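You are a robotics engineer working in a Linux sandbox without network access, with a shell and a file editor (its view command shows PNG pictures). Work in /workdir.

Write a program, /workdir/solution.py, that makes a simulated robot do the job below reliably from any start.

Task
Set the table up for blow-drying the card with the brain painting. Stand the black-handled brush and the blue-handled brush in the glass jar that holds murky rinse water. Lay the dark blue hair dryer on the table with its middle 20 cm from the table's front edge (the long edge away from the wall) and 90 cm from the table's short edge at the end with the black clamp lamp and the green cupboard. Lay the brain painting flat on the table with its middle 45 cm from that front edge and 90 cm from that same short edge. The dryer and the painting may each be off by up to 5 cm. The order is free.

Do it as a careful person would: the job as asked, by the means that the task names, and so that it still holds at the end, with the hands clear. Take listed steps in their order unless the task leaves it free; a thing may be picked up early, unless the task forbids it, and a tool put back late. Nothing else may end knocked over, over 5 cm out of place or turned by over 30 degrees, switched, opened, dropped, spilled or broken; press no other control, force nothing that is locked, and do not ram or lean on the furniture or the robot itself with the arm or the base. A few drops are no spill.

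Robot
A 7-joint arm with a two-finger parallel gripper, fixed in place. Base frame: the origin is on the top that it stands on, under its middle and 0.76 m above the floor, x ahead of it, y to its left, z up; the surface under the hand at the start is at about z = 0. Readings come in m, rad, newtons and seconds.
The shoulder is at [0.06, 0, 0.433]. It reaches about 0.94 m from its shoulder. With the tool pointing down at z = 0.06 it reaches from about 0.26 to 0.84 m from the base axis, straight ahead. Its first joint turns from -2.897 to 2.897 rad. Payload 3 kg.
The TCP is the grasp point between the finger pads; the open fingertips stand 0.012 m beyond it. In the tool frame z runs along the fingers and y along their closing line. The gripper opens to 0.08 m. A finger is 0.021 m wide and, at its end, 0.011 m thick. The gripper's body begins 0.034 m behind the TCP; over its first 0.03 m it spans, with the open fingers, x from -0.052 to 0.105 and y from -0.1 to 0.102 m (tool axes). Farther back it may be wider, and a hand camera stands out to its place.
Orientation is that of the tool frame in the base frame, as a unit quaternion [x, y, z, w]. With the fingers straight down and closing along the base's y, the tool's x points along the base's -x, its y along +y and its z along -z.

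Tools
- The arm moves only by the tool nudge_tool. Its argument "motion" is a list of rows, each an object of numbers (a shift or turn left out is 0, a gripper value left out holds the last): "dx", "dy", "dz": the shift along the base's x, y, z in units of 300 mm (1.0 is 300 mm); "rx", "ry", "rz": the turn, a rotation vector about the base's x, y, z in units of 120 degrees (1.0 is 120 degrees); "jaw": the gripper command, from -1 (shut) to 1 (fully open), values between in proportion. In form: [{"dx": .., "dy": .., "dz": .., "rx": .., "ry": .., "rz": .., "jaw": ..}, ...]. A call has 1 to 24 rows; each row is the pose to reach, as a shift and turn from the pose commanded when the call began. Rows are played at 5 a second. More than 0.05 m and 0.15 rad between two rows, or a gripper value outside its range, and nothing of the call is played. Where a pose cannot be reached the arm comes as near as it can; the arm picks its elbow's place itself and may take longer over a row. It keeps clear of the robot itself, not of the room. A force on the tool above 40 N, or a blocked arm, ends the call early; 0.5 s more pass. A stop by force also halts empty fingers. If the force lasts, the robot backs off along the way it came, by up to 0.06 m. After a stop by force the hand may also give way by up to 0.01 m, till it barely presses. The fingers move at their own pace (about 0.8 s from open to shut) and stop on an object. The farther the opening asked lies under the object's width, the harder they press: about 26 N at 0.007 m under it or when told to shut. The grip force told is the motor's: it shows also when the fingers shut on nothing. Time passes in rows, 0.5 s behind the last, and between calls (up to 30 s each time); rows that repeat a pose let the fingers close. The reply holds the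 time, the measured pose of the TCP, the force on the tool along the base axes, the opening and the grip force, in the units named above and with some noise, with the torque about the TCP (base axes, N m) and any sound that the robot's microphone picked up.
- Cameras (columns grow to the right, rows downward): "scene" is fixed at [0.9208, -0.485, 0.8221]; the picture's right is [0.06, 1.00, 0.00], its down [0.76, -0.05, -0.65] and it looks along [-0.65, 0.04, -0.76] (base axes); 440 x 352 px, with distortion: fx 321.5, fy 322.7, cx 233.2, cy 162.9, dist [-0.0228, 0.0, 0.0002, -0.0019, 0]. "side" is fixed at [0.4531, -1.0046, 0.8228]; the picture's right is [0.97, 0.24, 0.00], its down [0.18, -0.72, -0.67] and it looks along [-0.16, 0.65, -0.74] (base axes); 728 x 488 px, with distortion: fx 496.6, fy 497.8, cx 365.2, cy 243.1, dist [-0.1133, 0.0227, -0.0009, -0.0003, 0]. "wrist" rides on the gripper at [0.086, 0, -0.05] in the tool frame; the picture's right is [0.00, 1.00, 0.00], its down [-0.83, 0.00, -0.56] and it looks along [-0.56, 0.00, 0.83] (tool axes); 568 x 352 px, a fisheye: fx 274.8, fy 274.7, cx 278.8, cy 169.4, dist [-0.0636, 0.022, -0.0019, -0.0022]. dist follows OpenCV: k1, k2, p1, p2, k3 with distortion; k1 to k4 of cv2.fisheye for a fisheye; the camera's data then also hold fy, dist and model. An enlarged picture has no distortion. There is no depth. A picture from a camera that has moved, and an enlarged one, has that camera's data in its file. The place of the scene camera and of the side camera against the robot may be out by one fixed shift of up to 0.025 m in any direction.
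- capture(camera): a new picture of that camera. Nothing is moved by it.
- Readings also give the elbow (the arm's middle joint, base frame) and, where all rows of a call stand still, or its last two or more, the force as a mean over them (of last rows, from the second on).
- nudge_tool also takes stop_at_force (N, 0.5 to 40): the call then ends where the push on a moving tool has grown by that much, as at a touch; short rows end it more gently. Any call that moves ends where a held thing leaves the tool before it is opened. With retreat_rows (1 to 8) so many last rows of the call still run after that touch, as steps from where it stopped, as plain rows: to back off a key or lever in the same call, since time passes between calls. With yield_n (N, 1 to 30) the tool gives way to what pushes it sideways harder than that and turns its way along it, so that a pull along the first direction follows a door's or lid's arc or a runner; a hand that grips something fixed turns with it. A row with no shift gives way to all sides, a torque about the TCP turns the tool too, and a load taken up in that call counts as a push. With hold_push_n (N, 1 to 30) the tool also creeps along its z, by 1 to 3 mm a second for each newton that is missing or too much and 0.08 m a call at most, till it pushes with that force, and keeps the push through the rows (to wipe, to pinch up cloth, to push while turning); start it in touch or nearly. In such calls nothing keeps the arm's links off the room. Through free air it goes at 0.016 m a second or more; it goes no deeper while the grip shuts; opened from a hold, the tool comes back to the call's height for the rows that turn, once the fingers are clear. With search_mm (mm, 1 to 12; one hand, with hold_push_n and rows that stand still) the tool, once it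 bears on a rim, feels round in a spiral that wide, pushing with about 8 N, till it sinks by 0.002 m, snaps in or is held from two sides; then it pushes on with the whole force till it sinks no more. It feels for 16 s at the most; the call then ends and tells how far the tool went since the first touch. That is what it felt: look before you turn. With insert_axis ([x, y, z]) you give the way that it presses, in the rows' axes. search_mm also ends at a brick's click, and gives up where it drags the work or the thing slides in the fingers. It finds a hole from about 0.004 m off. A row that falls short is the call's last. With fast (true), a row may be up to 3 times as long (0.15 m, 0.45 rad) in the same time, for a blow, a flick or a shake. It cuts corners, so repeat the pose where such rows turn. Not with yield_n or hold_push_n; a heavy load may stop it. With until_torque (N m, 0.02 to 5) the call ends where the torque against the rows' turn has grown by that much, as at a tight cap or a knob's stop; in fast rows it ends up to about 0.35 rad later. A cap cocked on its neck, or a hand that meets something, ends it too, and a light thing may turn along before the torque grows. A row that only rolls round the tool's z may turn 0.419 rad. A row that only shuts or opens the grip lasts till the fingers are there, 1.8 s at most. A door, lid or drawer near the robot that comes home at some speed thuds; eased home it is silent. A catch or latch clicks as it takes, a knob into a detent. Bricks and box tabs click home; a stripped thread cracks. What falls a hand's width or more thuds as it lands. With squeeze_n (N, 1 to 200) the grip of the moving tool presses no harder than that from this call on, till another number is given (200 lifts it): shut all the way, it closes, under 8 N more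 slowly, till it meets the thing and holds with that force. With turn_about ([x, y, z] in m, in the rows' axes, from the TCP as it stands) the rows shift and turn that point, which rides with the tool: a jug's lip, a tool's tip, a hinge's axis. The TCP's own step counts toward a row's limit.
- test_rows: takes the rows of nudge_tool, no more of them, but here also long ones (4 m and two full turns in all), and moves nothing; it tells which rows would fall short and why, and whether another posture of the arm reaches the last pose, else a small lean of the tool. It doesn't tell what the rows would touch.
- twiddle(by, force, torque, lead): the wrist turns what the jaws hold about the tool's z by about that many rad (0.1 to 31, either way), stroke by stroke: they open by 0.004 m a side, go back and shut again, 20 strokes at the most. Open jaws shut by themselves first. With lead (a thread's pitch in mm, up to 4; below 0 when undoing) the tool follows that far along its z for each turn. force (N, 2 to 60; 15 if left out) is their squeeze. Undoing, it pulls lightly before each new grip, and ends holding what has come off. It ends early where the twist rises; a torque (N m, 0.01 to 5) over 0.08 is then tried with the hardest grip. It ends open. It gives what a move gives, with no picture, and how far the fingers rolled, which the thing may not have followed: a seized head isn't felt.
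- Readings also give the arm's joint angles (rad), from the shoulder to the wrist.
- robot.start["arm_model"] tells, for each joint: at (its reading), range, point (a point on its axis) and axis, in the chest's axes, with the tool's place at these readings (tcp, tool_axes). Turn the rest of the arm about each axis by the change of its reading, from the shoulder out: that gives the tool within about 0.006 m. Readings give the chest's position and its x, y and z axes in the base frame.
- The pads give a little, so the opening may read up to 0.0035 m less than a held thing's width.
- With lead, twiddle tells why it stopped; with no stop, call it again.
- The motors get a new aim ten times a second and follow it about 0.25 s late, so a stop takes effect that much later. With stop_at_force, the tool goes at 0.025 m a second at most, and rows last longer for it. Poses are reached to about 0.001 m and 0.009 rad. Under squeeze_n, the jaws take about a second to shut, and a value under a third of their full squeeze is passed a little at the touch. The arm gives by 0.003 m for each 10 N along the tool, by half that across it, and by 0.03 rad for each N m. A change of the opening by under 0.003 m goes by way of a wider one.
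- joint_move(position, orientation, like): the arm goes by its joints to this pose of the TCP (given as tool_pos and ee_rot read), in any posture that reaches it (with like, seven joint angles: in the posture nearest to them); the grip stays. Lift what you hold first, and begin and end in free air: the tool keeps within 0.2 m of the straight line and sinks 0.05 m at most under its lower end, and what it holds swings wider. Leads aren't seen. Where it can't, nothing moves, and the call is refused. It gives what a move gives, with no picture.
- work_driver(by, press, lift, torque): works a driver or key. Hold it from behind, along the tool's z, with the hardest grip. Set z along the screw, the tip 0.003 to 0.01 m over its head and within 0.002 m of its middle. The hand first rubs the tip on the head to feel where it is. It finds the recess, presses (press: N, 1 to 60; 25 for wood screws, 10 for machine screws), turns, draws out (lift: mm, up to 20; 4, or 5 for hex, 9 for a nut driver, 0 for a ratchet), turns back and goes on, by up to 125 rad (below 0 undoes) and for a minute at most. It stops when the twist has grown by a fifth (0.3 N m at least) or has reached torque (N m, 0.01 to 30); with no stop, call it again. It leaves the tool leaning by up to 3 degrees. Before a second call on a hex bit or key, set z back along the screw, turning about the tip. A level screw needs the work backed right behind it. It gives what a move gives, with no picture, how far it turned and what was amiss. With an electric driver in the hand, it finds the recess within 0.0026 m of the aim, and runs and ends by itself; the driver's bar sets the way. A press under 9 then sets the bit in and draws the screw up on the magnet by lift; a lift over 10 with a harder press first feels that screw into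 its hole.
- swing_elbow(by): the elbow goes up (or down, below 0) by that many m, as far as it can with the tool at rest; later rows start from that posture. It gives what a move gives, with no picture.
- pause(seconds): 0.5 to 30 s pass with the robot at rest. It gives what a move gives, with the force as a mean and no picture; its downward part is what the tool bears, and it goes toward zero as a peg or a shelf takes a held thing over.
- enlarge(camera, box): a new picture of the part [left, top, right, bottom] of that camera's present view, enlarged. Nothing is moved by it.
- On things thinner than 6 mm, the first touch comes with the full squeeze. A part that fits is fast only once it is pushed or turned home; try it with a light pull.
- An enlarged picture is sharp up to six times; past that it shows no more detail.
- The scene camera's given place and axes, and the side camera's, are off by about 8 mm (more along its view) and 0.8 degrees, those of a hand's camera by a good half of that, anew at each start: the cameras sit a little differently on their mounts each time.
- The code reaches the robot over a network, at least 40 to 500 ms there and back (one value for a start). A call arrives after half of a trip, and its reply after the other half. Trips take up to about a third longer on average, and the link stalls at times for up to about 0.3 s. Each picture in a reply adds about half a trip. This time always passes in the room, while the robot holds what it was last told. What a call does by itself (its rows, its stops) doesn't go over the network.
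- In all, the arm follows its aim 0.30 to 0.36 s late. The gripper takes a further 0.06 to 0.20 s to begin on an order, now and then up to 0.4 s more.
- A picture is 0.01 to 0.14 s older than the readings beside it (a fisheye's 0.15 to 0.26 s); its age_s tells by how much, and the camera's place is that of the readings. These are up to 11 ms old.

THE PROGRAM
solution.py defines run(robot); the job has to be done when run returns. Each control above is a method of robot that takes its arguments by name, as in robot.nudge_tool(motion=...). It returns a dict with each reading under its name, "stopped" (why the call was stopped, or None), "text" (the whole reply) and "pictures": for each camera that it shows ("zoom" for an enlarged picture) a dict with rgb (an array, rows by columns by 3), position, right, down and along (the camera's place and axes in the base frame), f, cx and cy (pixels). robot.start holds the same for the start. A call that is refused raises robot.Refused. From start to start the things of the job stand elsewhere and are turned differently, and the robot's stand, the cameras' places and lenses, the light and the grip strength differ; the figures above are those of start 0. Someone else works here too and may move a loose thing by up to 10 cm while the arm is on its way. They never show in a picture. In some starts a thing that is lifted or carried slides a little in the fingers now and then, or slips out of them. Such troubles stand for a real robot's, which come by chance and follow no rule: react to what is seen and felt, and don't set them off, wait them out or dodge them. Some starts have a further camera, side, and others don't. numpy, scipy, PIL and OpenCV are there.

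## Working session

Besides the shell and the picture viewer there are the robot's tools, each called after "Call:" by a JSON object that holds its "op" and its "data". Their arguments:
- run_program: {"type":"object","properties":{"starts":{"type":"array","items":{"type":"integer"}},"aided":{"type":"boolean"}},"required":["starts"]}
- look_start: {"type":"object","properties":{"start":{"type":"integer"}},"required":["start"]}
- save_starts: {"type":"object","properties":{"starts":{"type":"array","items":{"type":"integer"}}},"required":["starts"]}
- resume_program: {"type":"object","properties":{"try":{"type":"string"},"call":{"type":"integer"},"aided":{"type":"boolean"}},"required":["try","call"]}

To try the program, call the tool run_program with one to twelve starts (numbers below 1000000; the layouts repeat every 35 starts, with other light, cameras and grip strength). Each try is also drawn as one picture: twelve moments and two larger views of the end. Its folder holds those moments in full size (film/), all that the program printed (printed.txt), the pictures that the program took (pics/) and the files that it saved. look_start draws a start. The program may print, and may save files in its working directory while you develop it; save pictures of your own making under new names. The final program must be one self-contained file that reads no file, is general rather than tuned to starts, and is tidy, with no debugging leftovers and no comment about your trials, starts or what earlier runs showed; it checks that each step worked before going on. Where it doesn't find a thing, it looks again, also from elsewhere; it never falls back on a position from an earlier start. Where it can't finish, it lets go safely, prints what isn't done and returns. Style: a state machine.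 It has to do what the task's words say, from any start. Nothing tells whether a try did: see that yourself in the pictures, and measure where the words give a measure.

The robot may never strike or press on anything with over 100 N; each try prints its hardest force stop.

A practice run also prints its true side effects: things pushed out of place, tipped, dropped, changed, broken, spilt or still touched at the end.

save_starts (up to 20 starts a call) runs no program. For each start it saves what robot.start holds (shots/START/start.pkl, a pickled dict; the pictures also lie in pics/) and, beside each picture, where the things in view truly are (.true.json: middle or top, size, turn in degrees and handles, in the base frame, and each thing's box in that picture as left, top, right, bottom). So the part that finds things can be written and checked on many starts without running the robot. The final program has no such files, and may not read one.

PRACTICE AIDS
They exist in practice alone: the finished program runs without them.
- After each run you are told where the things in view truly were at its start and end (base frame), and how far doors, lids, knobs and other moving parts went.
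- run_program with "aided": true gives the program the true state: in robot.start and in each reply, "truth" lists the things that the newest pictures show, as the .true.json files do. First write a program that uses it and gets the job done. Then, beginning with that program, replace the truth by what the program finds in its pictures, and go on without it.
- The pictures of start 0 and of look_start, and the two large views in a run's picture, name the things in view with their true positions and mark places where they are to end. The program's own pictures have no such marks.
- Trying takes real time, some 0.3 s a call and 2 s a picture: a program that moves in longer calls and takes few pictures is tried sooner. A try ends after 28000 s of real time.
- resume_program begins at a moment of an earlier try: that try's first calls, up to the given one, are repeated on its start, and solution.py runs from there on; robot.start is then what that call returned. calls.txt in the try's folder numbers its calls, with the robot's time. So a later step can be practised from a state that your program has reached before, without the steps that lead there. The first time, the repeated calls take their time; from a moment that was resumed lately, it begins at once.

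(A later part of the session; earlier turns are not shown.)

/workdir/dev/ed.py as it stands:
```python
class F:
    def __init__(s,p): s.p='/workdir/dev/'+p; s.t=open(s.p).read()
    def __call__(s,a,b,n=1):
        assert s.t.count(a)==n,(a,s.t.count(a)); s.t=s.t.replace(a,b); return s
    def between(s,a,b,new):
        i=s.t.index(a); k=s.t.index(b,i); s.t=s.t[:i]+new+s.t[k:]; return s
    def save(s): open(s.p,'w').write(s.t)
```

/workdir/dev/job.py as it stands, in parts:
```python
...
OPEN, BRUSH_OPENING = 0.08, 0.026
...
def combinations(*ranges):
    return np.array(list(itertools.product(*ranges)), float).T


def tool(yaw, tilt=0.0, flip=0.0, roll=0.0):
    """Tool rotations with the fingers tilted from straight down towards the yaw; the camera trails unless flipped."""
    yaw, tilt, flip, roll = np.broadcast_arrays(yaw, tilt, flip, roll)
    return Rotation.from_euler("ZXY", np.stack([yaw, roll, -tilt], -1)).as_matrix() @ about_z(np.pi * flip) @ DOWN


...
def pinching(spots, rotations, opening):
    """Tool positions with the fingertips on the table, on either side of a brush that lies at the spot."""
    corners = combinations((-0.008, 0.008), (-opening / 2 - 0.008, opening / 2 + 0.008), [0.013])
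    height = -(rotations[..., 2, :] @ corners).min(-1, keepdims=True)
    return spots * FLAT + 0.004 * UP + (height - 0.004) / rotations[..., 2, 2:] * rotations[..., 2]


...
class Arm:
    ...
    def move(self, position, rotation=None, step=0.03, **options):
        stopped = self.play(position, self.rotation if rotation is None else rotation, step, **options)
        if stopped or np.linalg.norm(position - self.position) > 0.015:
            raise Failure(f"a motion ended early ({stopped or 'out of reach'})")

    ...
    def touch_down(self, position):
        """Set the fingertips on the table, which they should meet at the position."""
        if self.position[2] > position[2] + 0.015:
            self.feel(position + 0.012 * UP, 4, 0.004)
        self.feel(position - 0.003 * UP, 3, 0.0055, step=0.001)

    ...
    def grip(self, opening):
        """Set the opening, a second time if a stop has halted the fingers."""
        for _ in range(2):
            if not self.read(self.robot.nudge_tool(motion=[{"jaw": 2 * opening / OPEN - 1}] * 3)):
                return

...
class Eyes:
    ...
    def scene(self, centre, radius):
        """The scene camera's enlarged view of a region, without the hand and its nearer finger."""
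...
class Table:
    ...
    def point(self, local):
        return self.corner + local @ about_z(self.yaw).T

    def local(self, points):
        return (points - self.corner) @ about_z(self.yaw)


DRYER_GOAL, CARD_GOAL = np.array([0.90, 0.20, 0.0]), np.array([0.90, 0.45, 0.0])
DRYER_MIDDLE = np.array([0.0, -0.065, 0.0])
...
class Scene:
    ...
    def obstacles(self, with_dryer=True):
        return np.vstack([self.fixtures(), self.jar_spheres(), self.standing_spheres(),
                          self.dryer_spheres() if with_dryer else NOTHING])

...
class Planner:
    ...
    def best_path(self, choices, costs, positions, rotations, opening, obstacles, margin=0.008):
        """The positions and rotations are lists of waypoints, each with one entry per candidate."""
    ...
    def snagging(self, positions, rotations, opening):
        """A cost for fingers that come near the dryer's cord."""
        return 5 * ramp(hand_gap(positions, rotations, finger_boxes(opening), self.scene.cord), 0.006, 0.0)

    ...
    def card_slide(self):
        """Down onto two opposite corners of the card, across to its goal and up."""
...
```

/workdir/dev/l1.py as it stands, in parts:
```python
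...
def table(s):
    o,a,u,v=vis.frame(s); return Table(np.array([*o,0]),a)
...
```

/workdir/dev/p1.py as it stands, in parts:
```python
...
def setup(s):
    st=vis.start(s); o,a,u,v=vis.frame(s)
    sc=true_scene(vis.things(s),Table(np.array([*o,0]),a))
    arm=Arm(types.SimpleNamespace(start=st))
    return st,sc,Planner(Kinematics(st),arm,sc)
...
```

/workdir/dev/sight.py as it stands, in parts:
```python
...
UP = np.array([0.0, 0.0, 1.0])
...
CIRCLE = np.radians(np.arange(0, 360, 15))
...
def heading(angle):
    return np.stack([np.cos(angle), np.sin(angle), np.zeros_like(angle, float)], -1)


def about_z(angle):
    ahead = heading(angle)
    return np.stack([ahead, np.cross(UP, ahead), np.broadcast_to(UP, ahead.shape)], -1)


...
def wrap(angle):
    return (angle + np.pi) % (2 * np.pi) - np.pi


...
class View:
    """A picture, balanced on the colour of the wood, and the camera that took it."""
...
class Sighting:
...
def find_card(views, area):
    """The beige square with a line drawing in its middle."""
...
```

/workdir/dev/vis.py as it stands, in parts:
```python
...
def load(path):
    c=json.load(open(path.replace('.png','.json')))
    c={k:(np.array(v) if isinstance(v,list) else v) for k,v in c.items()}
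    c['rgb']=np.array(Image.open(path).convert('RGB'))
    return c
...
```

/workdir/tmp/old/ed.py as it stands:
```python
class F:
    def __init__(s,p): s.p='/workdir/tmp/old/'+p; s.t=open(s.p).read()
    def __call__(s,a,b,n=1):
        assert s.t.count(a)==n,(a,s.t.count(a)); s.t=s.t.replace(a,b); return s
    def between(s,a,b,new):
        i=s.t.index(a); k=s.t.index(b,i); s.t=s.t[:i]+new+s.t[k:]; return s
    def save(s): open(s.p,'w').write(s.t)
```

Call:
{"op": "run_program", "data": {"starts": [420,421,422,423,424,425,426,427,428,429,430,431]}}

```text
start 420: the program ran to its end; ended at 639 s after 390 calls; force stops 0; side effects: none; picture: runs/047_start420/film.png
truly, at the start (base frame, m): flat brush middle [0.368, -0.552, 0.004], turned -45.0 degrees; rinse water jar middle [0.14, -0.453, 0.053], turned -116.0 degrees; round brush middle [0.255, -0.674, 0.004], turned 161.0 degrees; hair dryer middle [0.492, -0.438, 0.046], turned 66.0 degrees; work table front strip top [0.265, -0.654, 0.0], turned -45.0 degrees; brain painting middle [0.553, -0.32, 0.001]; white lamp head middle [0.846, -0.311, 0.442], turned to -0.0 degrees (shut -25.0, open 40.0); black lamp head middle [0.442, -0.039, 0.422], turned to -0.0 degrees (shut -25.0, open 40.0); bottle cap middle [0.781, -0.067, 0.099], turned -44.0 degrees; bottle cap middle [0.728, -0.014, 0.099], turned -30.0 degrees; bottle cap middle [0.675, 0.039, 0.099], turned -30.0 degrees; turquoise paint pan middle [0.647, -0.202, 0.008], turned -43.0 degrees; grey paint pan middle [0.612, -0.169, 0.008], turned -43.0 degrees; lime green paint pan middle [0.665, -0.219, 0.008], turned -43.0 degrees; orange paint pan middle [0.594, -0.152, 0.008], turned -43.0 degrees; viridian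 paint pan middle [0.623, -0.228, 0.008], turned -43.0 degrees
truly, at the end (base frame, m): flat brush middle [0.158, -0.448, 0.088], turned -132.0 degrees; rinse water jar middle [0.14, -0.453, 0.053], turned -116.0 degrees; round brush middle [0.148, -0.447, 0.076], turned -139.0 degrees; hair dryer middle [0.394, -0.679, 0.046], turned 36.0 degrees; work table front strip top [0.265, -0.654, 0.0], turned -45.0 degrees; brain painting middle [0.566, -0.5, 0.001]; paint-stained table middle top [0.438, -0.368, 0.0], turned -45.0 degrees; dryer filter lid middle [0.443, -0.555, 0.047], turned to -0.0 degrees (shut 0.0, open 110.0)
truly, parts that move: white lamp head turns from -25 (shut) to 40 (open) degrees: -0 at the start, -0 to -0 on the way, -0 at the end; black lamp head turns from -25 (shut) to 40 (open) degrees: -0 at the start, -0 to -0 on the way, -0 at the end; cool shot button slides from 0 (shut) to 4 (open) mm: -0 at the start, -0 to -0 on the way, -0 at the end; dryer speed switch slides from 0 (shut) to 16 (open) mm: -0 at the start, -0 to -0 on the way, -0 at the end; dryer heat switch slides from 0 (shut) to 16 (open) mm: 16 at the start, 16 to 16 on the way, 16 at the end; dryer filter lid turns from 0 (shut) to 110 (open) degrees: -0 at the start, -0 to -0 on the way, -0 at the end
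GRASP_BRUSH: a motion ended early (stopped in row 9: the held thing left the tool; the commanded pose is now the measured one)
Done.

start 421: the program ran to its end; ended at 509 s after 262 calls; force stops 0; side effects: none; picture: runs/047_start421/film.png
truly, at the start (base frame, m): flat brush middle [0.261, -0.404, 0.004], turned -92.0 degrees; rinse water jar middle [0.016, -0.469, 0.053], turned -43.0 degrees; round brush middle [0.198, -0.628, 0.004], turned -36.0 degrees; hair dryer middle [0.521, -0.44, 0.046], turned 133.0 degrees; work table front strip top [0.265, -0.654, 0.0], turned -45.0 degrees; brain painting middle [0.553, -0.32, 0.001]; paint-stained table middle top [0.439, -0.368, 0.0], turned -45.0 degrees
truly, at the end (base frame, m): flat brush middle [0.042, -0.468, 0.097], turned 157.0 degrees; rinse water jar middle [0.016, -0.469, 0.053], turned -43.0 degrees; round brush middle [0.004, -0.487, 0.085], turned 47.0 degrees; hair dryer middle [0.397, -0.677, 0.046], turned 53.0 degrees; work table front strip top [0.265, -0.654, 0.0], turned -45.0 degrees; brain painting middle [0.57, -0.493, 0.001]; paint-stained table middle top [0.439, -0.368, 0.0], turned -45.0 degrees
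truly, parts that move: dryer filter lid turns from 0 (shut) to 110 (open) degrees: -0 at the start, -0 to -0 on the way, -0 at the end; dryer speed switch slides from 0 (shut) to 16 (open) mm: -0 at the start, -0 to -0 on the way, -0 at the end; cool shot button slides from 0 (shut) to 4 (open) mm: -0 at the start, -0 to -0 on the way, -0 at the end; dryer heat switch slides from 0 (shut) to 16 (open) mm: 16 at the start, 16 to 16 on the way, 16 at the end; white lamp head turns from -25 (shut) to 40 (open) degrees: -0 at the start, -0 to -0 on the way, -0 at the end; black lamp head turns from -25 (shut) to 40 (open) degrees: -0 at the start, -0 to -0 on the way, -0 at the end
Done.

start 422: the program ran to its end; ended at 945 s after 542 calls; force stops 0; side effects: none; picture: runs/047_start422/film.png
truly, at the start (base frame, m): flat brush middle [0.41, 0.226, 0.004], turned 45.0 degrees; rinse water jar middle [0.285, -0.196, 0.053], turned 21.0 degrees; round brush middle [0.709, 0.219, 0.004], turned -135.0 degrees; hair dryer middle [0.281, 0.302, 0.046], turned 48.0 degrees; work table front strip top [0.513, 0.124, 0.0], turned 45.0 degrees; brain painting middle [0.179, 0.412, 0.001]; paint-stained table middle top [0.226, 0.297, 0.0], turned 45.0 degrees; white lamp head middle [0.17, 0.704, 0.442], turned to -0.0 degrees (shut -25.0, open 40.0); dryer filter lid middle [0.303, 0.433, 0.047], turned to -0.0 degrees (shut 0.0, open 110.0); black lamp head middle [-0.102, 0.301, 0.422], turned to -0.0 degrees (shut -25.0, open 40.0); olive green paint pan middle [0.103, 0.5, 0.008], turned 47.0 degrees; cool shot button middle [0.293, 0.334, 0.031], slid to -0.0 (shut 0.0, open 0.004); viridian paint pan middle [0.086, 0.482, 0.008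], turned 47.0 degrees; yellow ochre paint pan middle [0.12, 0.518, 0.008], turned 47.0 degrees; sepia paint pan middle [0.137, 0.536, 0.008], turned 47.0 degrees; paint box with a sponge middle [0.124, 0.526, 0.009], turned 47.0 degrees
truly, at the end (base frame, m): flat brush middle [0.27, -0.188, 0.087], turned -47.0 degrees; rinse water jar middle [0.285, -0.196, 0.053], turned 21.0 degrees; round brush middle [0.274, -0.179, 0.083], turned -57.0 degrees; hair dryer middle [0.535, 0.244, 0.046], turned 82.0 degrees; work table front strip top [0.513, 0.124, 0.0], turned 45.0 degrees; brain painting middle [0.351, 0.427, 0.001]; paint-stained table middle top [0.226, 0.297, 0.0], turned 45.0 degrees
truly, parts that move: white lamp head turns from -25 (shut) to 40 (open) degrees: -0 at the start, -0 to -0 on the way, -0 at the end; dryer filter lid turns from 0 (shut) to 110 (open) degrees: -0 at the start, -0 to -0 on the way, -0 at the end; black lamp head turns from -25 (shut) to 40 (open) degrees: -0 at the start, -0 to -0 on the way, -0 at the end; cool shot button slides from 0 (shut) to 4 (open) mm: -0 at the start, -0 to -0 on the way, -0 at the end; dryer heat switch slides from 0 (shut) to 16 (open) mm: 16 at the start, 16 to 16 on the way, 16 at the end; dryer speed switch slides from 0 (shut) to 16 (open) mm: -0 at the start, -0 to -0 on the way, -0 at the end
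FETCH_BRUSH: the hand met something on its way
FETCH_BRUSH: the hand met something on its way
GRASP_BRUSH: a motion ended early (stopped in row 9: the held thing left the tool; the commanded pose is now the measured one)
GRASP_DRYER: a motion ended early (stopped in row 7: the held thing left the tool; the commanded pose is now the measured one)
LAY_DRYER: a motion ended early (out of reach)
Done.

start 423: the program ran to its end; ended at 759 s after 395 calls; force stops 0; side effects: none; picture: runs/047_start423/film.png
truly, at the start (base frame, m): flat brush middle [0.343, -0.337, 0.004], turned 119.0 degrees; rinse water jar middle [0.027, -0.511, 0.053], turned -161.0 degrees; round brush middle [0.248, -0.673, 0.004], turned 106.0 degrees; hair dryer middle [0.553, -0.605, 0.046], turned -130.0 degrees; work table front strip top [0.265, -0.654, 0.0], turned -45.0 degrees; brain painting middle [0.553, -0.32, 0.001]; paint-stained table middle top [0.439, -0.368, 0.0], turned -45.0 degrees; dryer heat switch middle [0.49, -0.629, 0.041], slid to 0.016 (shut 0.0, open 0.016); dryer speed switch middle [0.508, -0.638, 0.045], slid to -0.0 (shut 0.0, open 0.016)
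truly, at the end (base frame, m): flat brush middle [0.043, -0.514, 0.086], turned 174.0 degrees; rinse water jar middle [0.027, -0.511, 0.053], turned -161.0 degrees; round brush middle [0.038, -0.504, 0.077], turned 168.0 degrees; hair dryer middle [0.378, -0.678, 0.046], turned 11.0 degrees; work table front strip top [0.265, -0.654, 0.0], turned -45.0 degrees; brain painting middle [0.567, -0.495, 0.001]; paint-stained table middle top [0.439, -0.368, 0.0], turned -45.0 degrees
truly, parts that move: dryer heat switch slides from 0 (shut) to 16 (open) mm: 16 at the start, 16 to 16 on the way, 16 at the end; dryer speed switch slides from 0 (shut) to 16 (open) mm: -0 at the start, -0 to -0 on the way, -0 at the end; cool shot button slides from 0 (shut) to 4 (open) mm: -0 at the start, -0 to -0 on the way, -0 at the end; dryer filter lid turns from 0 (shut) to 110 (open) degrees: -0 at the start, -0 to -0 on the way, -0 at the end; black lamp head turns from -25 (shut) to 40 (open) degrees: -0 at the start, -0 to -0 on the way, -0 at the end; white lamp head turns from -25 (shut) to 40 (open) degrees: -0 at the start, -0 to -0 on the way, -0 at the end
Done.

start 424: the program ran to its end; ended at 654 s after 338 calls; force stops 0; side effects: none; picture: runs/047_start424/film.png
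truly, at the start (base frame, m): flat brush middle [0.368, -0.552, 0.004], turned -45.0 degrees; rinse water jar middle [0.087, -0.317, 0.053], turned 87.0 degrees; round brush middle [0.223, -0.604, 0.004], turned 0.0 degrees; hair dryer middle [0.57, -0.502, 0.046], turned -176.0 degrees; work table front strip top [0.265, -0.654, 0.0], turned -45.0 degrees; brain painting middle [0.553, -0.32, 0.001]; paint-stained table middle top [0.438, -0.368, 0.0], turned -45.0 degrees; dryer filter lid middle [0.463, -0.58, 0.047], turned to -0.0 degrees (shut 0.0, open 110.0); dryer heat switch middle [0.51, -0.473, 0.041], slid to 0.016 (shut 0.0, open 0.016); dryer speed switch middle [0.515, -0.493, 0.045], slid to -0.0 (shut 0.0, open 0.016)
truly, at the end (base frame, m): flat brush middle [0.071, -0.313, 0.087], turned -1.0 degrees; rinse water jar middle [0.087, -0.317, 0.053], turned 88.0 degrees; round brush middle [0.067, -0.321, 0.083], turned 4.0 degrees; hair dryer middle [0.401, -0.67, 0.046], turned 52.0 degrees; work table front strip top [0.265, -0.654, 0.0], turned -45.0 degrees; brain painting middle [0.566, -0.498, 0.001]; paint-stained table middle top [0.438, -0.368, 0.0], turned -45.0 degrees
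truly, parts that move: dryer filter lid turns from 0 (shut) to 110 (open) degrees: -0 at the start, -0 to -0 on the way, -0 at the end; dryer heat switch slides from 0 (shut) to 16 (open) mm: 16 at the start, 16 to 16 on the way, 16 at the end; dryer speed switch slides from 0 (shut) to 16 (open) mm: -0 at the start, -0 to -0 on the way, -0 at the end; white lamp head turns from -25 (shut) to 40 (open) degrees: -0 at the start, -0 to -0 on the way, -0 at the end; cool shot button slides from 0 (shut) to 4 (open) mm: -0 at the start, -0 to -0 on the way, -0 at the end; black lamp head turns from -25 (shut) to 40 (open) degrees: -0 at the start, -0 to -0 on the way, -0 at the end
GRASP_BRUSH: the fingers have not closed on the blue-handled brush
Done.

start 425: the program ran to its end; ended at 883 s after 559 calls; force stops 0; side effects: none; picture: runs/047_start425/film.png
truly, at the start (base frame, m): flat brush middle [0.308, -0.404, 0.004], turned 180.0 degrees; rinse water jar middle [-0.001, -0.356, 0.053], turned -135.0 degrees; round brush middle [0.446, -0.72, 0.004], turned 95.0 degrees; hair dryer middle [0.578, -0.512, 0.047], turned 176.0 degrees; work table front strip top [0.265, -0.654, 0.0], turned -45.0 degrees; brain painting middle [0.553, -0.32, 0.001]; paint-stained table middle top [0.439, -0.368, 0.0], turned -45.0 degrees
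truly, at the end (base frame, m): flat brush middle [0.016, -0.356, 0.086], turned 172.0 degrees; rinse water jar middle [-0.001, -0.356, 0.053], turned -135.0 degrees; round brush middle [0.02, -0.366, 0.085], turned -170.0 degrees; hair dryer middle [0.395, -0.675, 0.047], turned 52.0 degrees; work table front strip top [0.265, -0.654, 0.0], turned -45.0 degrees; brain painting middle [0.595, -0.627, 0.001]; paint-stained table middle top [0.439, -0.368, 0.0], turned -45.0 degrees
truly, parts that move: dryer filter lid turns from 0 (shut) to 110 (open) degrees: -0 at the start, -0 to -0 on the way, -0 at the end; dryer speed switch slides from 0 (shut) to 16 (open) mm: -0 at the start, -0 to -0 on the way, -0 at the end; dryer heat switch slides from 0 (shut) to 16 (open) mm: 16 at the start, 16 to 16 on the way, 16 at the end; cool shot button slides from 0 (shut) to 4 (open) mm: -0 at the start, -0 to -0 on the way, -0 at the end; black lamp head turns from -25 (shut) to 40 (open) degrees: -0 at the start, -0 to -0 on the way, -0 at the end; white lamp head turns from -25 (shut) to 40 (open) degrees: -0 at the start, -0 to -0 on the way, -0 at the end
AIM_BRUSH: a motion ended early (the held thing left the tool; the commanded pose is now the measured one)
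GRASP_BRUSH: the fingers have not closed on the black-handled brush
LAY_DRYER: a motion ended early (stopped in row 12: the held thing left the tool; the commanded pose is now the measured one)
Not done: the brain painting is not at its place

start 426: the program ran to its end; ended at 542 s after 326 calls; force stops 0; side effects: none; picture: runs/047_start426/film.png
truly, at the start (base frame, m): flat brush middle [0.368, -0.551, 0.004], turned -45.0 degrees; rinse water jar middle [0.158, -0.564, 0.053], turned -156.0 degrees; round brush middle [0.263, -0.725, 0.004], turned -140.0 degrees; hair dryer middle [0.589, -0.516, 0.046], turned 47.0 degrees; work table front strip top [0.265, -0.654, 0.0], turned -45.0 degrees; brain painting middle [0.553, -0.32, 0.001]; paint-stained table middle top [0.439, -0.368, 0.0], turned -45.0 degrees
truly, at the end (base frame, m): flat brush middle [0.164, -0.547, 0.087], turned -139.0 degrees; rinse water jar middle [0.158, -0.564, 0.053], turned -156.0 degrees; round brush middle [0.171, -0.551, 0.082], turned -134.0 degrees; hair dryer middle [0.392, -0.68, 0.046], turned 7.0 degrees; work table front strip top [0.265, -0.654, 0.0], turned -45.0 degrees; brain painting middle [0.569, -0.493, 0.001]; paint-stained table middle top [0.439, -0.368, 0.0], turned -45.0 degrees; cool shot button middle [0.422, -0.663, 0.031], slid to -0.0 (shut 0.0, open 0.004); dryer speed switch middle [0.448, -0.686, 0.045], slid to -0.0 (shut 0.0, open 0.016); dryer heat switch middle [0.454, -0.705, 0.041], slid to 0.016 (shut 0.0, open 0.016); dryer filter lid middle [0.495, -0.596, 0.047], turned to -0.0 degrees (shut 0.0, open 110.0)
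truly, parts that move: dryer filter lid turns from 0 (shut) to 110 (open) degrees: -0 at the start, -0 to -0 on the way, -0 at the end; cool shot button slides from 0 (shut) to 4 (open) mm: -0 at the start, -0 to -0 on the way, -0 at the end; dryer speed switch slides from 0 (shut) to 16 (open) mm: -0 at the start, -0 to -0 on the way, -0 at the end; black lamp head turns from -25 (shut) to 40 (open) degrees: -0 at the start, -0 to -0 on the way, -0 at the end; dryer heat switch slides from 0 (shut) to 16 (open) mm: 16 at the start, 16 to 16 on the way, 16 at the end; white lamp head turns from -25 (shut) to 40 (open) degrees: -0 at the start, -0 to -0 on the way, -0 at the end
GRASP_BRUSH: the hand met something on its way
Done.

start 427: the program ran to its end; ended at 591 s after 320 calls; force stops 0; side effects: none; picture: runs/047_start427/film.png
truly, at the start (base frame, m): flat brush middle [0.299, -0.382, 0.004], turned -179.0 degrees; rinse water jar middle [0.011, -0.429, 0.053], turned -6.0 degrees; round brush middle [0.245, -0.624, 0.004], turned 79.0 degrees; hair dryer middle [0.561, -0.725, 0.046], turned 49.0 degrees; work table front strip top [0.265, -0.654, 0.0], turned -45.0 degrees; brain painting middle [0.553, -0.32, 0.001]; paint-stained table middle top [0.439, -0.368, 0.0], turned -45.0 degrees
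truly, at the end (base frame, m): flat brush middle [0.017, -0.413, 0.087], turned -131.0 degrees; rinse water jar middle [0.011, -0.429, 0.053], turned -6.0 degrees; round brush middle [0.025, -0.415, 0.083], turned -133.0 degrees; hair dryer middle [0.396, -0.678, 0.046], turned 38.0 degrees; work table front strip top [0.265, -0.654, 0.0], turned -45.0 degrees; brain painting middle [0.567, -0.496, 0.001]; paint-stained table middle top [0.439, -0.368, 0.0], turned -45.0 degrees
truly, parts that move: dryer filter lid turns from 0 (shut) to 110 (open) degrees: -0 at the start, -0 to -0 on the way, -0 at the end; cool shot button slides from 0 (shut) to 4 (open) mm: -0 at the start, -0 to -0 on the way, -0 at the end; dryer speed switch slides from 0 (shut) to 16 (open) mm: -0 at the start, -0 to -0 on the way, -0 at the end; dryer heat switch slides from 0 (shut) to 16 (open) mm: 16 at the start, 16 to 16 on the way, 16 at the end; white lamp head turns from -25 (shut) to 40 (open) degrees: -0 at the start, -0 to -0 on the way, -0 at the end; black lamp head turns from -25 (shut) to 40 (open) degrees: -0 at the start, -0 to -0 on the way, -0 at the end
GRASP_DRYER: a motion ended early (stopped in row 8: the held thing left the tool; the commanded pose is now the measured one)
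Done.

start 428: the program ran to its end; ended at 430 s after 254 calls; force stops 0; side effects: none; picture: runs/047_start428/film.png
truly, at the start (base frame, m): flat brush middle [0.396, -0.338, 0.004], turned -1.0 degrees; rinse water jar middle [-0.01, -0.477, 0.053], turned -101.0 degrees; round brush middle [0.371, -0.704, 0.004], turned -32.0 degrees; hair dryer middle [0.493, -0.567, 0.046], turned 34.0 degrees; work table front strip top [0.265, -0.654, 0.0], turned -45.0 degrees; brain painting middle [0.553, -0.32, 0.001]; paint-stained table middle top [0.439, -0.368, 0.0], turned -45.0 degrees; dryer filter lid middle [0.547, -0.446, 0.047], turned to -0.0 degrees (shut 0.0, open 110.0); cool shot button middle [0.512, -0.539, 0.031], slid to -0.0 (shut 0.0, open 0.004); black lamp head middle [0.442, -0.039, 0.422], turned to -0.0 degrees (shut -25.0, open 40.0); dryer speed switch middle [0.546, -0.548, 0.045], slid to -0.0 (shut 0.0, open 0.016); dryer heat switch middle [0.56, -0.562, 0.041], slid to 0.016 (shut 0.0, open 0.016)
truly, at the end (base frame, m): flat brush middle [0.014, -0.473, 0.095], turned -140.0 degrees; rinse water jar middle [-0.01, -0.477, 0.053], turned -101.0 degrees; round brush middle [0.006, -0.468, 0.082], turned -152.0 degrees; hair dryer middle [0.388, -0.682, 0.046], turned 22.0 degrees; work table front strip top [0.265, -0.654, 0.0], turned -45.0 degrees; brain painting middle [0.566, -0.5, 0.001]; paint-stained table middle top [0.439, -0.368, 0.0], turned -45.0 degrees
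truly, parts that move: dryer filter lid turns from 0 (shut) to 110 (open) degrees: -0 at the start, -0 to -0 on the way, -0 at the end; cool shot button slides from 0 (shut) to 4 (open) mm: -0 at the start, -0 to -0 on the way, -0 at the end; black lamp head turns from -25 (shut) to 40 (open) degrees: -0 at the start, -0 to -0 on the way, -0 at the end; dryer speed switch slides from 0 (shut) to 16 (open) mm: -0 at the start, -0 to -0 on the way, -0 at the end; dryer heat switch slides from 0 (shut) to 16 (open) mm: 16 at the start, 16 to 16 on the way, 16 at the end; white lamp head turns from -25 (shut) to 40 (open) degrees: -0 at the start, -0 to -0 on the way, -0 at the end
Done.

start 429: the program ran to its end; ended at 523 s after 327 calls; force stops 0; side effects: none; picture: runs/047_start429/film.png
truly, at the start (base frame, m): flat brush middle [0.259, -0.392, 0.004], turned 110.0 degrees; rinse water jar middle [0.098, -0.53, 0.053], turned -71.0 degrees; round brush middle [0.27, -0.573, 0.004], turned -48.0 degrees; hair dryer middle [0.588, -0.481, 0.051], turned 100.0 degrees; work table front strip top [0.265, -0.654, 0.0], turned -45.0 degrees; brain painting middle [0.552, -0.317, 0.001]; paint-stained table middle top [0.439, -0.368, 0.0], turned -45.0 degrees; black lamp head middle [0.442, -0.039, 0.422], turned to -0.0 degrees (shut -25.0, open 40.0); dryer filter lid middle [0.498, -0.383, 0.047], turned to -0.0 degrees (shut 0.0, open 110.0); dryer heat switch middle [0.61, -0.417, 0.048], slid to 0.016 (shut 0.0, open 0.016); cool shot button middle [0.571, -0.452, 0.035], slid to -0.0 (shut 0.0, open 0.004); violet paint pan middle [0.534, -0.144, 0.008], turned -43.0 degrees; indigo paint pan middle [0.516, -0.128, 0.008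], turned -43.0 degrees; sap green paint pan middle [0.552, -0.161, 0.008], turned -43.0 degrees; burnt sienna paint pan middle [0.57, -0.178, 0.008], turned -43.0 degrees; speckled paint box middle [0.561, -0.165, 0.009], turned -43.0 degrees
truly, at the end (base frame, m): flat brush middle [0.094, -0.547, 0.087], turned 49.0 degrees; rinse water jar middle [0.098, -0.53, 0.053], turned -71.0 degrees; round brush middle [0.085, -0.547, 0.085], turned 49.0 degrees; hair dryer middle [0.395, -0.675, 0.052], turned 66.0 degrees; work table front strip top [0.265, -0.654, 0.0], turned -45.0 degrees; brain painting middle [0.567, -0.496, 0.001]; paint-stained table middle top [0.439, -0.368, 0.0], turned -45.0 degrees; dryer filter lid middle [0.376, -0.544, 0.047], turned to -0.0 degrees (shut 0.0, open 110.0); cool shot button middle [0.398, -0.642, 0.035], slid to -0.0 (shut 0.0, open 0.004); dryer speed switch middle [0.429, -0.631, 0.052], slid to -0.0 (shut 0.0, open 0.016); dryer heat switch middle [0.45, -0.635, 0.049], slid to 0.016 (shut 0.0, open 0.016)
truly, parts that move: black lamp head turns from -25 (shut) to 40 (open) degrees: -0 at the start, -0 to -0 on the way, -0 at the end; dryer filter lid turns from 0 (shut) to 110 (open) degrees: -0 at the start, -0 to -0 on the way, -0 at the end; dryer heat switch slides from 0 (shut) to 16 (open) mm: 16 at the start, 16 to 16 on the way, 16 at the end; cool shot button slides from 0 (shut) to 4 (open) mm: -0 at the start, -0 to -0 on the way, -0 at the end; dryer speed switch slides from 0 (shut) to 16 (open) mm: -0 at the start, -0 to -0 on the way, -0 at the end
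GRASP_BRUSH: a motion ended early (stopped in row 9: the held thing left the tool; the commanded pose is now the measured one)
Done.

start 430: the program ran to its end; ended at 461 s after 268 calls; force stops 0; side effects: none; picture: runs/047_start430/film.png
truly, at the start (base frame, m): flat brush middle [0.277, -0.344, 0.004], turned 75.0 degrees; rinse water jar middle [0.079, -0.346, 0.053], turned 103.0 degrees; round brush middle [0.168, -0.597, 0.004], turned -127.0 degrees; hair dryer middle [0.563, -0.457, 0.046], turned -131.0 degrees; work table front strip top [0.265, -0.654, 0.0], turned -45.0 degrees; brain painting middle [0.553, -0.32, 0.001]; paint-stained table middle top [0.439, -0.368, 0.0], turned -45.0 degrees; black lamp head middle [0.442, -0.039, 0.422], turned to -0.0 degrees (shut -25.0, open 40.0); dryer heat switch middle [0.5, -0.48, 0.041], slid to 0.016 (shut 0.0, open 0.016); dryer speed switch middle [0.517, -0.49, 0.045], slid to -0.0 (shut 0.0, open 0.016); dryer filter lid middle [0.542, -0.589, 0.047], turned to -0.0 degrees (shut 0.0, open 110.0); burnt sienna paint pan middle [0.57, -0.178, 0.008], turned -43.0 degrees; sap green paint pan middle [0.552, -0.161, 0.008], turned -43.0 degrees; lamp black paint pan middle [0.588, -0.195, 0.008], turned -43.0 degrees; violet paint pan middle [0.534, -0.144, 0.008], turned -43.0 degrees; speckled paint box middle [0.561, -0.165, 0.009], turned -43.0 degrees
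truly, at the end (base frame, m): flat brush middle [0.061, -0.346, 0.088], turned -25.0 degrees; rinse water jar middle [0.079, -0.346, 0.053], turned 103.0 degrees; round brush middle [0.059, -0.336, 0.085], turned -21.0 degrees; hair dryer middle [0.386, -0.681, 0.046], turned 19.0 degrees; work table front strip top [0.265, -0.654, 0.0], turned -45.0 degrees; brain painting middle [0.565, -0.499, 0.001]; paint-stained table middle top [0.439, -0.368, 0.0], turned -45.0 degrees
truly, parts that move: black lamp head turns from -25 (shut) to 40 (open) degrees: -0 at the start, -0 to -0 on the way, -0 at the end; dryer heat switch slides from 0 (shut) to 16 (open) mm: 16 at the start, 16 to 16 on the way, 16 at the end; dryer speed switch slides from 0 (shut) to 16 (open) mm: -0 at the start, -0 to -0 on the way, -0 at the end; dryer filter lid turns from 0 (shut) to 110 (open) degrees: -0 at the start, -0 to -0 on the way, -0 at the end; cool shot button slides from 0 (shut) to 4 (open) mm: -0 at the start, -0 to -0 on the way, -0 at the end; white lamp head turns from -25 (shut) to 40 (open) degrees: -0 at the start, -0 to -0 on the way, -0 at the end
Done.

start 431: the program ran to its end; ended at 552 s after 324 calls; force stops 0; side effects: none; picture: runs/047_start431/film.png
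truly, at the start (base frame, m): flat brush middle [0.39, -0.564, 0.004], turned -28.0 degrees; rinse water jar middle [0.052, -0.39, 0.053], turned 49.0 degrees; round brush middle [0.128, -0.597, 0.004], turned 52.0 degrees; hair dryer middle [0.533, -0.433, 0.046], turned -124.0 degrees; work table front strip top [0.265, -0.654, 0.0], turned -45.0 degrees; brain painting middle [0.553, -0.32, 0.001]; paint-stained table middle top [0.439, -0.368, 0.0], turned -45.0 degrees
truly, at the end (base frame, m): flat brush middle [0.071, -0.391, 0.087], turned -149.0 degrees; rinse water jar middle [0.052, -0.39, 0.053], turned 49.0 degrees; round brush middle [0.07, -0.382, 0.082], turned -152.0 degrees; hair dryer middle [0.392, -0.679, 0.046], turned 21.0 degrees; work table front strip top [0.265, -0.654, 0.0], turned -45.0 degrees; brain painting middle [0.566, -0.498, 0.001]; paint-stained table middle top [0.439, -0.368, 0.0], turned -45.0 degrees
truly, parts that move: dryer heat switch slides from 0 (shut) to 16 (open) mm: 16 at the start, 16 to 16 on the way, 16 at the end; dryer speed switch slides from 0 (shut) to 16 (open) mm: -0 at the start, -0 to -0 on the way, -0 at the end; dryer filter lid turns from 0 (shut) to 110 (open) degrees: -0 at the start, -0 to -0 on the way, -0 at the end; black lamp head turns from -25 (shut) to 40 (open) degrees: -0 at the start, -0 to -0 on the way, -0 at the end; cool shot button slides from 0 (shut) to 4 (open) mm: -0 at the start, -0 to -0 on the way, -0 at the end; white lamp head turns from -25 (shut) to 40 (open) degrees: -0 at the start, -0 to -0 on the way, -0 at the end
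Done.
```

View /workdir/runs/047_start425/film.png

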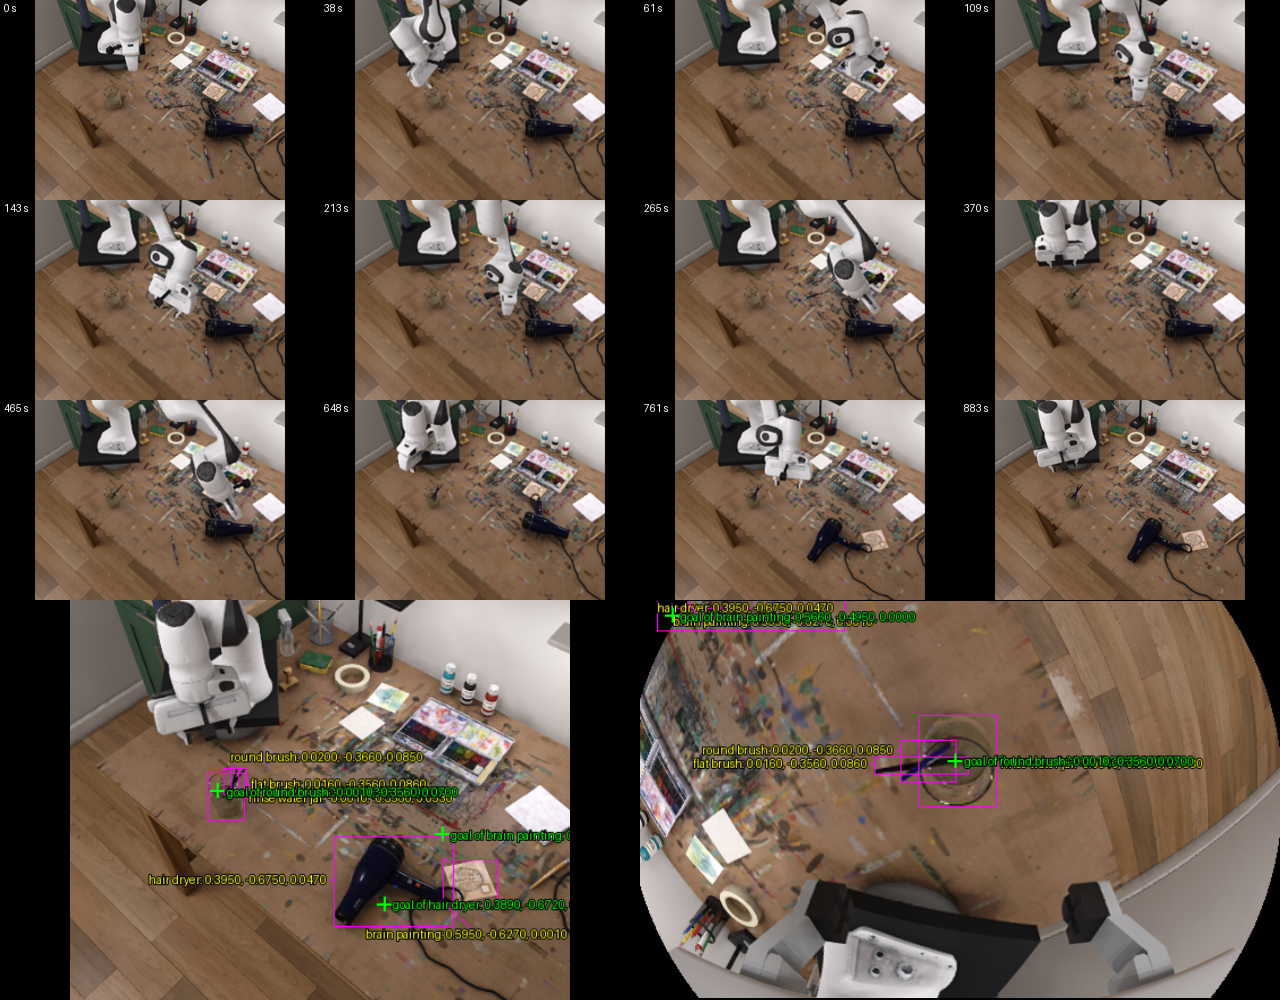

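```bash
cd /workdir && ls runs/047_start425/film; ls runs/047_start425/pics | tail -75 | tr '\n' ' '; awk '{print $1,$2,$4}' runs/047_start425/calls.txt | sed -n 300,420p | grep -v "pause\|capture\|enlarge" | tr '\n' ';' | sed 's/_tool//g;s/_move//g'
```

```text
00_0s.png
01_38s.png
02_61s.png
03_109s.png
04_143s.png
05_213s.png
06_265s.png
07_370s.png
08_465s.png
09_648s.png
10_761s.png
11_883s.png
490_zoom.png 495_zoom.json 495_zoom.png 500_zoom.json 500_zoom.png 508_zoom.json 508_zoom.png 512_wrist.json 512_wrist.png 513_zoom.json 513_zoom.png 518_wrist.json 518_wrist.png 519_zoom.json 519_zoom.png 523_wrist.json 523_wrist.png 524_zoom.json 524_zoom.png 527_wrist.json 527_wrist.png 528_zoom.json 528_zoom.png 532_wrist.json 532_wrist.png 533_zoom.json 533_zoom.png 539_wrist.json 539_wrist.png 540_zoom.json 540_zoom.png 543_wrist.json 543_wrist.png 544_zoom.json 544_zoom.png 551_wrist.json 551_wrist.png 552_zoom.json 552_zoom.png 555_zoom.json 555_zoom.png 559_zoom.json 559_zoom.png 564_zoom.json 564_zoom.png 567_wrist.json 567_wrist.png 568_zoom.json 568_zoom.png 572_wrist.json 572_wrist.png 573_zoom.json 573_zoom.png 579_wrist.json 579_wrist.png 580_zoom.json 580_zoom.png 585_wrist.json 585_wrist.png 586_zoom.json 586_zoom.png 590_wrist.json 590_wrist.png 591_zoom.json 591_zoom.png 596_wrist.json 596_wrist.png 597_zoom.json 597_zoom.png 602_zoom.json 602_zoom.png 606_zoom.json 606_zoom.png 610_zoom.json 610_zoom.png 302 489.3 joint;303 491.3 joint;304 493.3 joint;305 494.5 joint;308 497.6 nudge;309 499.6 nudge;310 505.5 nudge;311 509.1 nudge;312 510.8 nudge;313 513.3 nudge;314 515.8 joint;315 517.7 joint;316 519.6 joint;317 521.6 joint;318 523.5 nudge;321 531.3 nudge;324 534.7 nudge;325 537.1 nudge;326 538.7 nudge;327 540.6 nudge;328 543.0 joint;329 544.9 joint;330 546.2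 joint;333 549.8 joint;334 551.2 joint;337 554.8 joint;338 556.9 joint;339 559.0 joint;340 560.2 joint;343 565.5 joint;344 568.4 joint;345 570.9 joint;348 573.8 nudge;349 581.5 nudge;350 583.2 nudge;351 585.4 nudge;352 588.2 nudge;353 590.0 nudge;354 593.2 nudge;355 595.4 nudge;356 597.3 nudge;357 600.0 joint;358 601.1 joint;362 605.1 joint;366 608.9 joint;367 610.0 joint;371 614.0 joint;372 615.3 joint;376 619.3 joint;377 620.9 joint;381 627.5 joint;382 629.4 joint;386 633.4 joint;387 635.0 joint;390 638.5 joint;391 640.5 joint;394 644.1 joint;395 646.1 joint;396 648.2 joint;397 650.2 joint;400 657.0 joint;401 659.4 joint;404 662.3 nudge;405 669.9 nudge;406 671.6 nudge;407 674.0 nudge;408 676.7 nudge;409 679.4 nudge;410 682.2 nudge;411 685.2 nudge;412 687.0 nudge;413 689.4 nudge;414 691.6 joint;415 693.6 joint;419 697.3 joint;
```

```bash
cd /workdir/dev && cat > q2.py <<'E'
import json,glob,sys
from p1 import *
from PIL import Image
def view(run,n):
    f=glob.glob(f'../runs/{run}/pics/{n:03d}_*.png')[0]; p=json.load(open(f[:-4]+'.json')); p['rgb']=np.array(Image.open(f).convert('RGB')); p['position']=np.array(p['position']); return View(p)
if __name__=='__main__':
    for ns in ([512,513,518,519,523,524,527,528,532,533,539,540,543,544],[567,568,572,573,579,580,585,586,590,591]):
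        vs=[view('047_start425',n) for n in ns]
        print(find_card(vs,(np.array([.55,-.55,0]),0,.3,.3)))
    st,sc,P=setup(5); sc.lying={}
    y=np.radians(52); sc.dryer=Sighting(np.array([.395,-.675,0])+about_z(y)@[0,0.071,0],y,1)
    for yaw in (0,.4,.8,1.2):
        sc.card=Sighting(np.array([.595,-.627,0]),yaw,1); a=P.card_slide(); d=sc.dryer; sc.dryer=None; b=P.card_slide(); sc.dryer=d; print(yaw,bool(a),bool(b))
    ims=[cv2.resize(np.array(Image.open(f'../runs/047_start425/pics/{n}_zoom.png').convert('RGB')),(520,480)) for n in (580,586,597)]
    Image.fromarray(np.hstack(ims)).save('../tmp/a.png')
E
python3 q2.py
```

```text
Sighting(place=array([ 0.6 , -0.63,  0.  ]), yaw=np.float64(0.12971975511965983), score=np.float32(0.7773832), side=1)
Sighting(place=array([ 0.59, -0.63,  0.  ]), yaw=np.float64(0.12971975511965983), score=np.float32(0.8472731), side=1)
0 False False
0.4 False False
0.8 False False
1.2 False False
```

View /workdir/tmp/a.png

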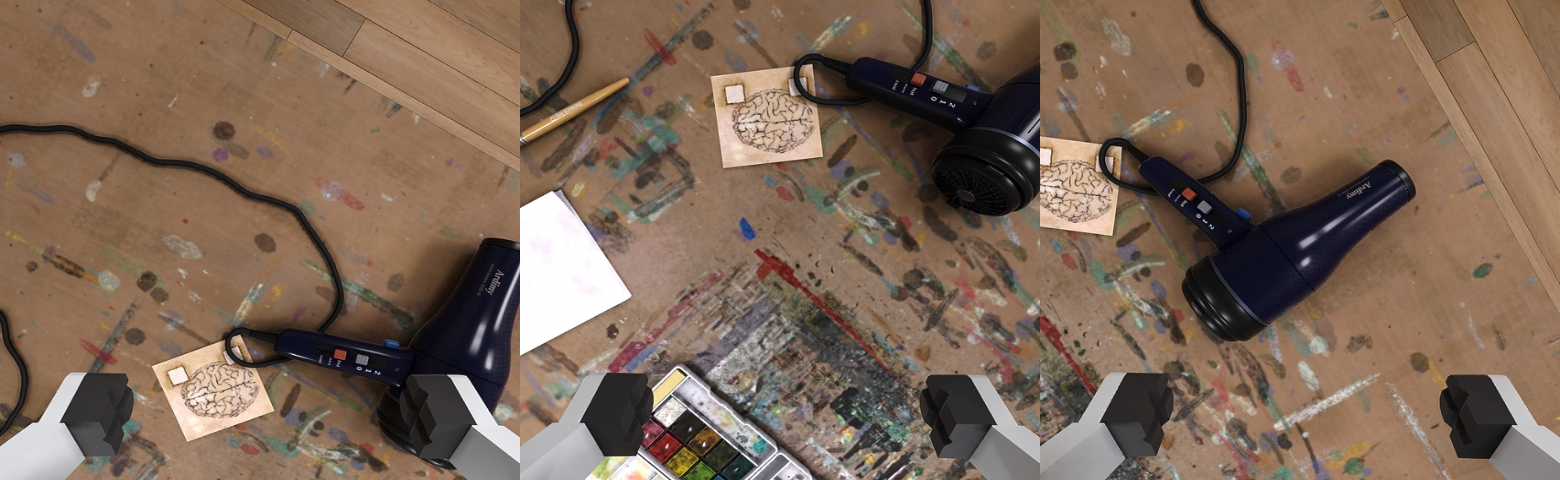

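```bash
cd /workdir/dev && python3 - <<'E'
from ed import F
F('job.py').between("    def card_slide(self):","\n\nclass State",'''    def card_slide(self):
        """Slide the card by two opposite corners; where the arm cannot, by any part of it, with a narrow hand."""
        corners = self.scene.card.yaw + np.radians(combinations((45, 135, 225, 315), (0, -12, 12)).sum(0))
        return (self.card_path(corners, [0], [0], [0.0], OPEN)
                or self.card_path(CIRCLE, (0, 15, 25, 35), (0, 1), (0.0, 0.03, -0.03), BRUSH_OPENING))

    def card_path(self, yaws, tilts, flips, offsets, opening):
        """Down onto the card, across to its goal and up."""
        seen = self.scene.card
        yaw, tilt, flip, offset, _ = choices = combinations(yaws, np.radians(tilts), flips, offsets, [opening])
        rotations = tool(yaw, tilt, flip)
        start = pinching(seen.place + offset[:, None] * heading(yaw), rotations, opening) + 0.001 * UP
        end = start + self.scene.table.point(CARD_GOAL) - seen.place
        costs = (1.25 * np.abs(wrap(4 * (yaw - seen.yaw) - np.pi)) * (opening == OPEN) + 3 * tilt + 15 * np.abs(offset)
                 + self.snagging(start, rotations, opening))
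        positions = [start + 0.14 * UP, *np.linspace(start, end, 4), end + 0.14 * UP]
        return self.best_path(choices, costs, positions, [rotations] * 6, opening, self.scene.obstacles())
''')("""        arm.touch_down(path.positions[1])
        arm.move(goal + arm.position[2] * UP, step=0.008, hold_push_n=5)
        arm.move(arm.position + 0.14 * UP)
""","""        arm.grip(path.choice[-1])
        arm.touch_down(path.positions[1])
        arm.move(arm.position + goal - self.scene.card.place, step=0.008, hold_push_n=5)
        arm.move(arm.position + 0.14 * UP)
        arm.grip(OPEN)
""").save()
E
grep -n -A32 "def card_slide" job.py | tail -16; cat > q3.py <<'E'
from p1 import *
import sys
for s in (5,2):
  st,sc,P=setup(s); sc.lying={}; T=sc.table
  for h in (-15,15):
    y=T.yaw+np.radians(81+h); mid=T.point(DRYER_GOAL); sc.dryer=Sighting(mid-about_z(y)@DRYER_MIDDLE,y,1)
    end=T.local(sc.dryer.place+about_z(y)@[0.068,-0.145,0]); print('layout',s,'handle',h,'handle end',end)
    xs=np.arange(0.85,1.25,0.03); print('     ',' '.join('%3d'%(x*100) for x in xs))
    for v in np.arange(0.5,0.1,-0.04):
        row=[]
        for u in xs:
            sc.card=Sighting(T.point(np.array([u,v,0])),0.13,1); p=P.card_slide()
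            row.append('  .' if not p else '  C' if p.choice[-1]==OPEN else '%3d'%round(np.degrees(p.choice[1])))
        print('%.2f '%v,*row,flush=True)
E
time python3 q3.py; python3 -c "
from p1 import *
st,sc,P=setup(5); print(sc.table.local(np.array([.595,-.627,0])))"
```

```text
648-
649-
650-class State(Enum):
651-    FIND_TABLE = auto()
652-    SURVEY = auto()
653-    CHOOSE = auto()
654-    FETCH_BRUSH = auto()
655-    GRASP_BRUSH = auto()
656-    AIM_BRUSH = auto()
657-    SHOW_BRUSH = auto()
658-    STAND_BRUSH = auto()
659-    GRASP_DRYER = auto()
660-    LAY_DRYER = auto()
661-    SLIDE_CARD = auto()
662-    RECOVER = auto()
663-    FINISH = auto()
layout 5 handle -15 handle end [1.   0.23 0.  ]
       85  88  91  94  97 100 103 106 109 112 115 118 121 124
0.50    C   C   C   C   0  15  15   .   .   .   .   .   .   .
0.46    C   C   C   C   C  15  15  25   .   .   .   .   .   .
0.42    C   C   C   C   C  15  25   .   .   .   .   .   .   .
0.38    0   0   0   0   0  25   .   .   .   .   .   .   .   .
0.34   25  25  25  15   .   .   .   .   .   .   .   .   .   .
0.30    .   .   .   .   .   .   .   .   .   .   .   .   .   .
0.26    .   .   .   .   .   .   .   .   .   .   .   .   .   .
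0.22    .   .   .   .   .   .   .   .   .   .   .   .   .   .
0.18    .   .   .   .   .   .   .   .   .   .   .   .   .   .
0.14    .   .   .   .   .   .   .   .   .   .   .   .   .   .
layout 5 handle 15 handle end [0.97 0.28 0.  ]
       85  88  91  94  97 100 103 106 109 112 115 118 121 124
0.50    C   C   C   C   0  15  15  25   .   .   .   .   .   .
0.46    C   C   C   C   C  15  15  25   .   .   .   .   .   .
0.42    C   C   C   C   C  15  15  25   .   .   .   .   .   .
0.38    0   C   C   C   0  15  15  25   .   .   .   .   .   .
0.34   15  15   0   0   0  15  25   .   .   .   .   .   .   .
0.30   35  25  15   0   .  25   .   .   .   .   .   .   .   .
0.26    .   .   .   .   .   .   .   .   .   .   .   .   .   .
0.22    .   .   .   .   .   .   .   .   .   .   .   .   .   .
0.18    .   .   .   .   .   .   .   .   .   .   .   .   .   .
0.14    .   .   .   .   .   .   .   .   .   .   .   .   .   .
layout 2 handle -15 handle end [1.   0.23 0.  ]
       85  88  91  94  97 100 103 106 109 112 115 118 121 124
0.50    C   C   C   C   C   C   C   C   C   C   C  15  15  25
0.46    C   C   C   C   C   C   C   C   C   C   C   0  15  25
0.42    C   C   C   C   C   C   C   C   C   C   C   0  15  25
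0.38    0   0   0   0   C   C   C   C   C   C   C   0  15  25
0.34   25  25  25  15   0   C   C   C   C   C   C   0  15  15
0.30    .   .  35  25   0   0   C   C   C   C   C   0  15   .
0.26    .   .   .   .  35  15   0   C   C   C   C  15  25   .
0.22    .   .   .   .   .   .   0   0   C   C   C  15  35   .
0.18    .   .   .   .   .   .   0   0   0   C   0  25   .   .
0.14    .   .   .   .   .   .   .   0   0   C  15  35   .   .
layout 2 handle 15 handle end [0.97 0.28 0.  ]
       85  88  91  94  97 100 103 106 109 112 115 118 121 124
0.50    C   C   C   C   C   C   C   C   C   C   C   0  15  25
0.46    C   C   C   C   C   C   C   C   C   C   C   0  15  25
0.42    C   C   C   C   C   C   C   C   C   C   C   0  15  25
0.38    0   C   C   C   C   C   C   C   C   C   C   0  15  15
0.34   15   0   0   0   C   C   C   C   C   C   C   0  15  15
0.30   35  25  15   0   0   0   C   C   C   C   C   0  15  25
0.26    .   .   .   .   .   0   0   C   C   C   C   0  15  25
0.22    .   .   .   .   .  25   0   C   C   C   C   0  15  25
0.18    .   .   .   .   .   .   0   0   0   0   0  15  15   .
Still running in the background as job /tmp/bash_jobs.1000/0788320be5f6 (pid 4924).
```

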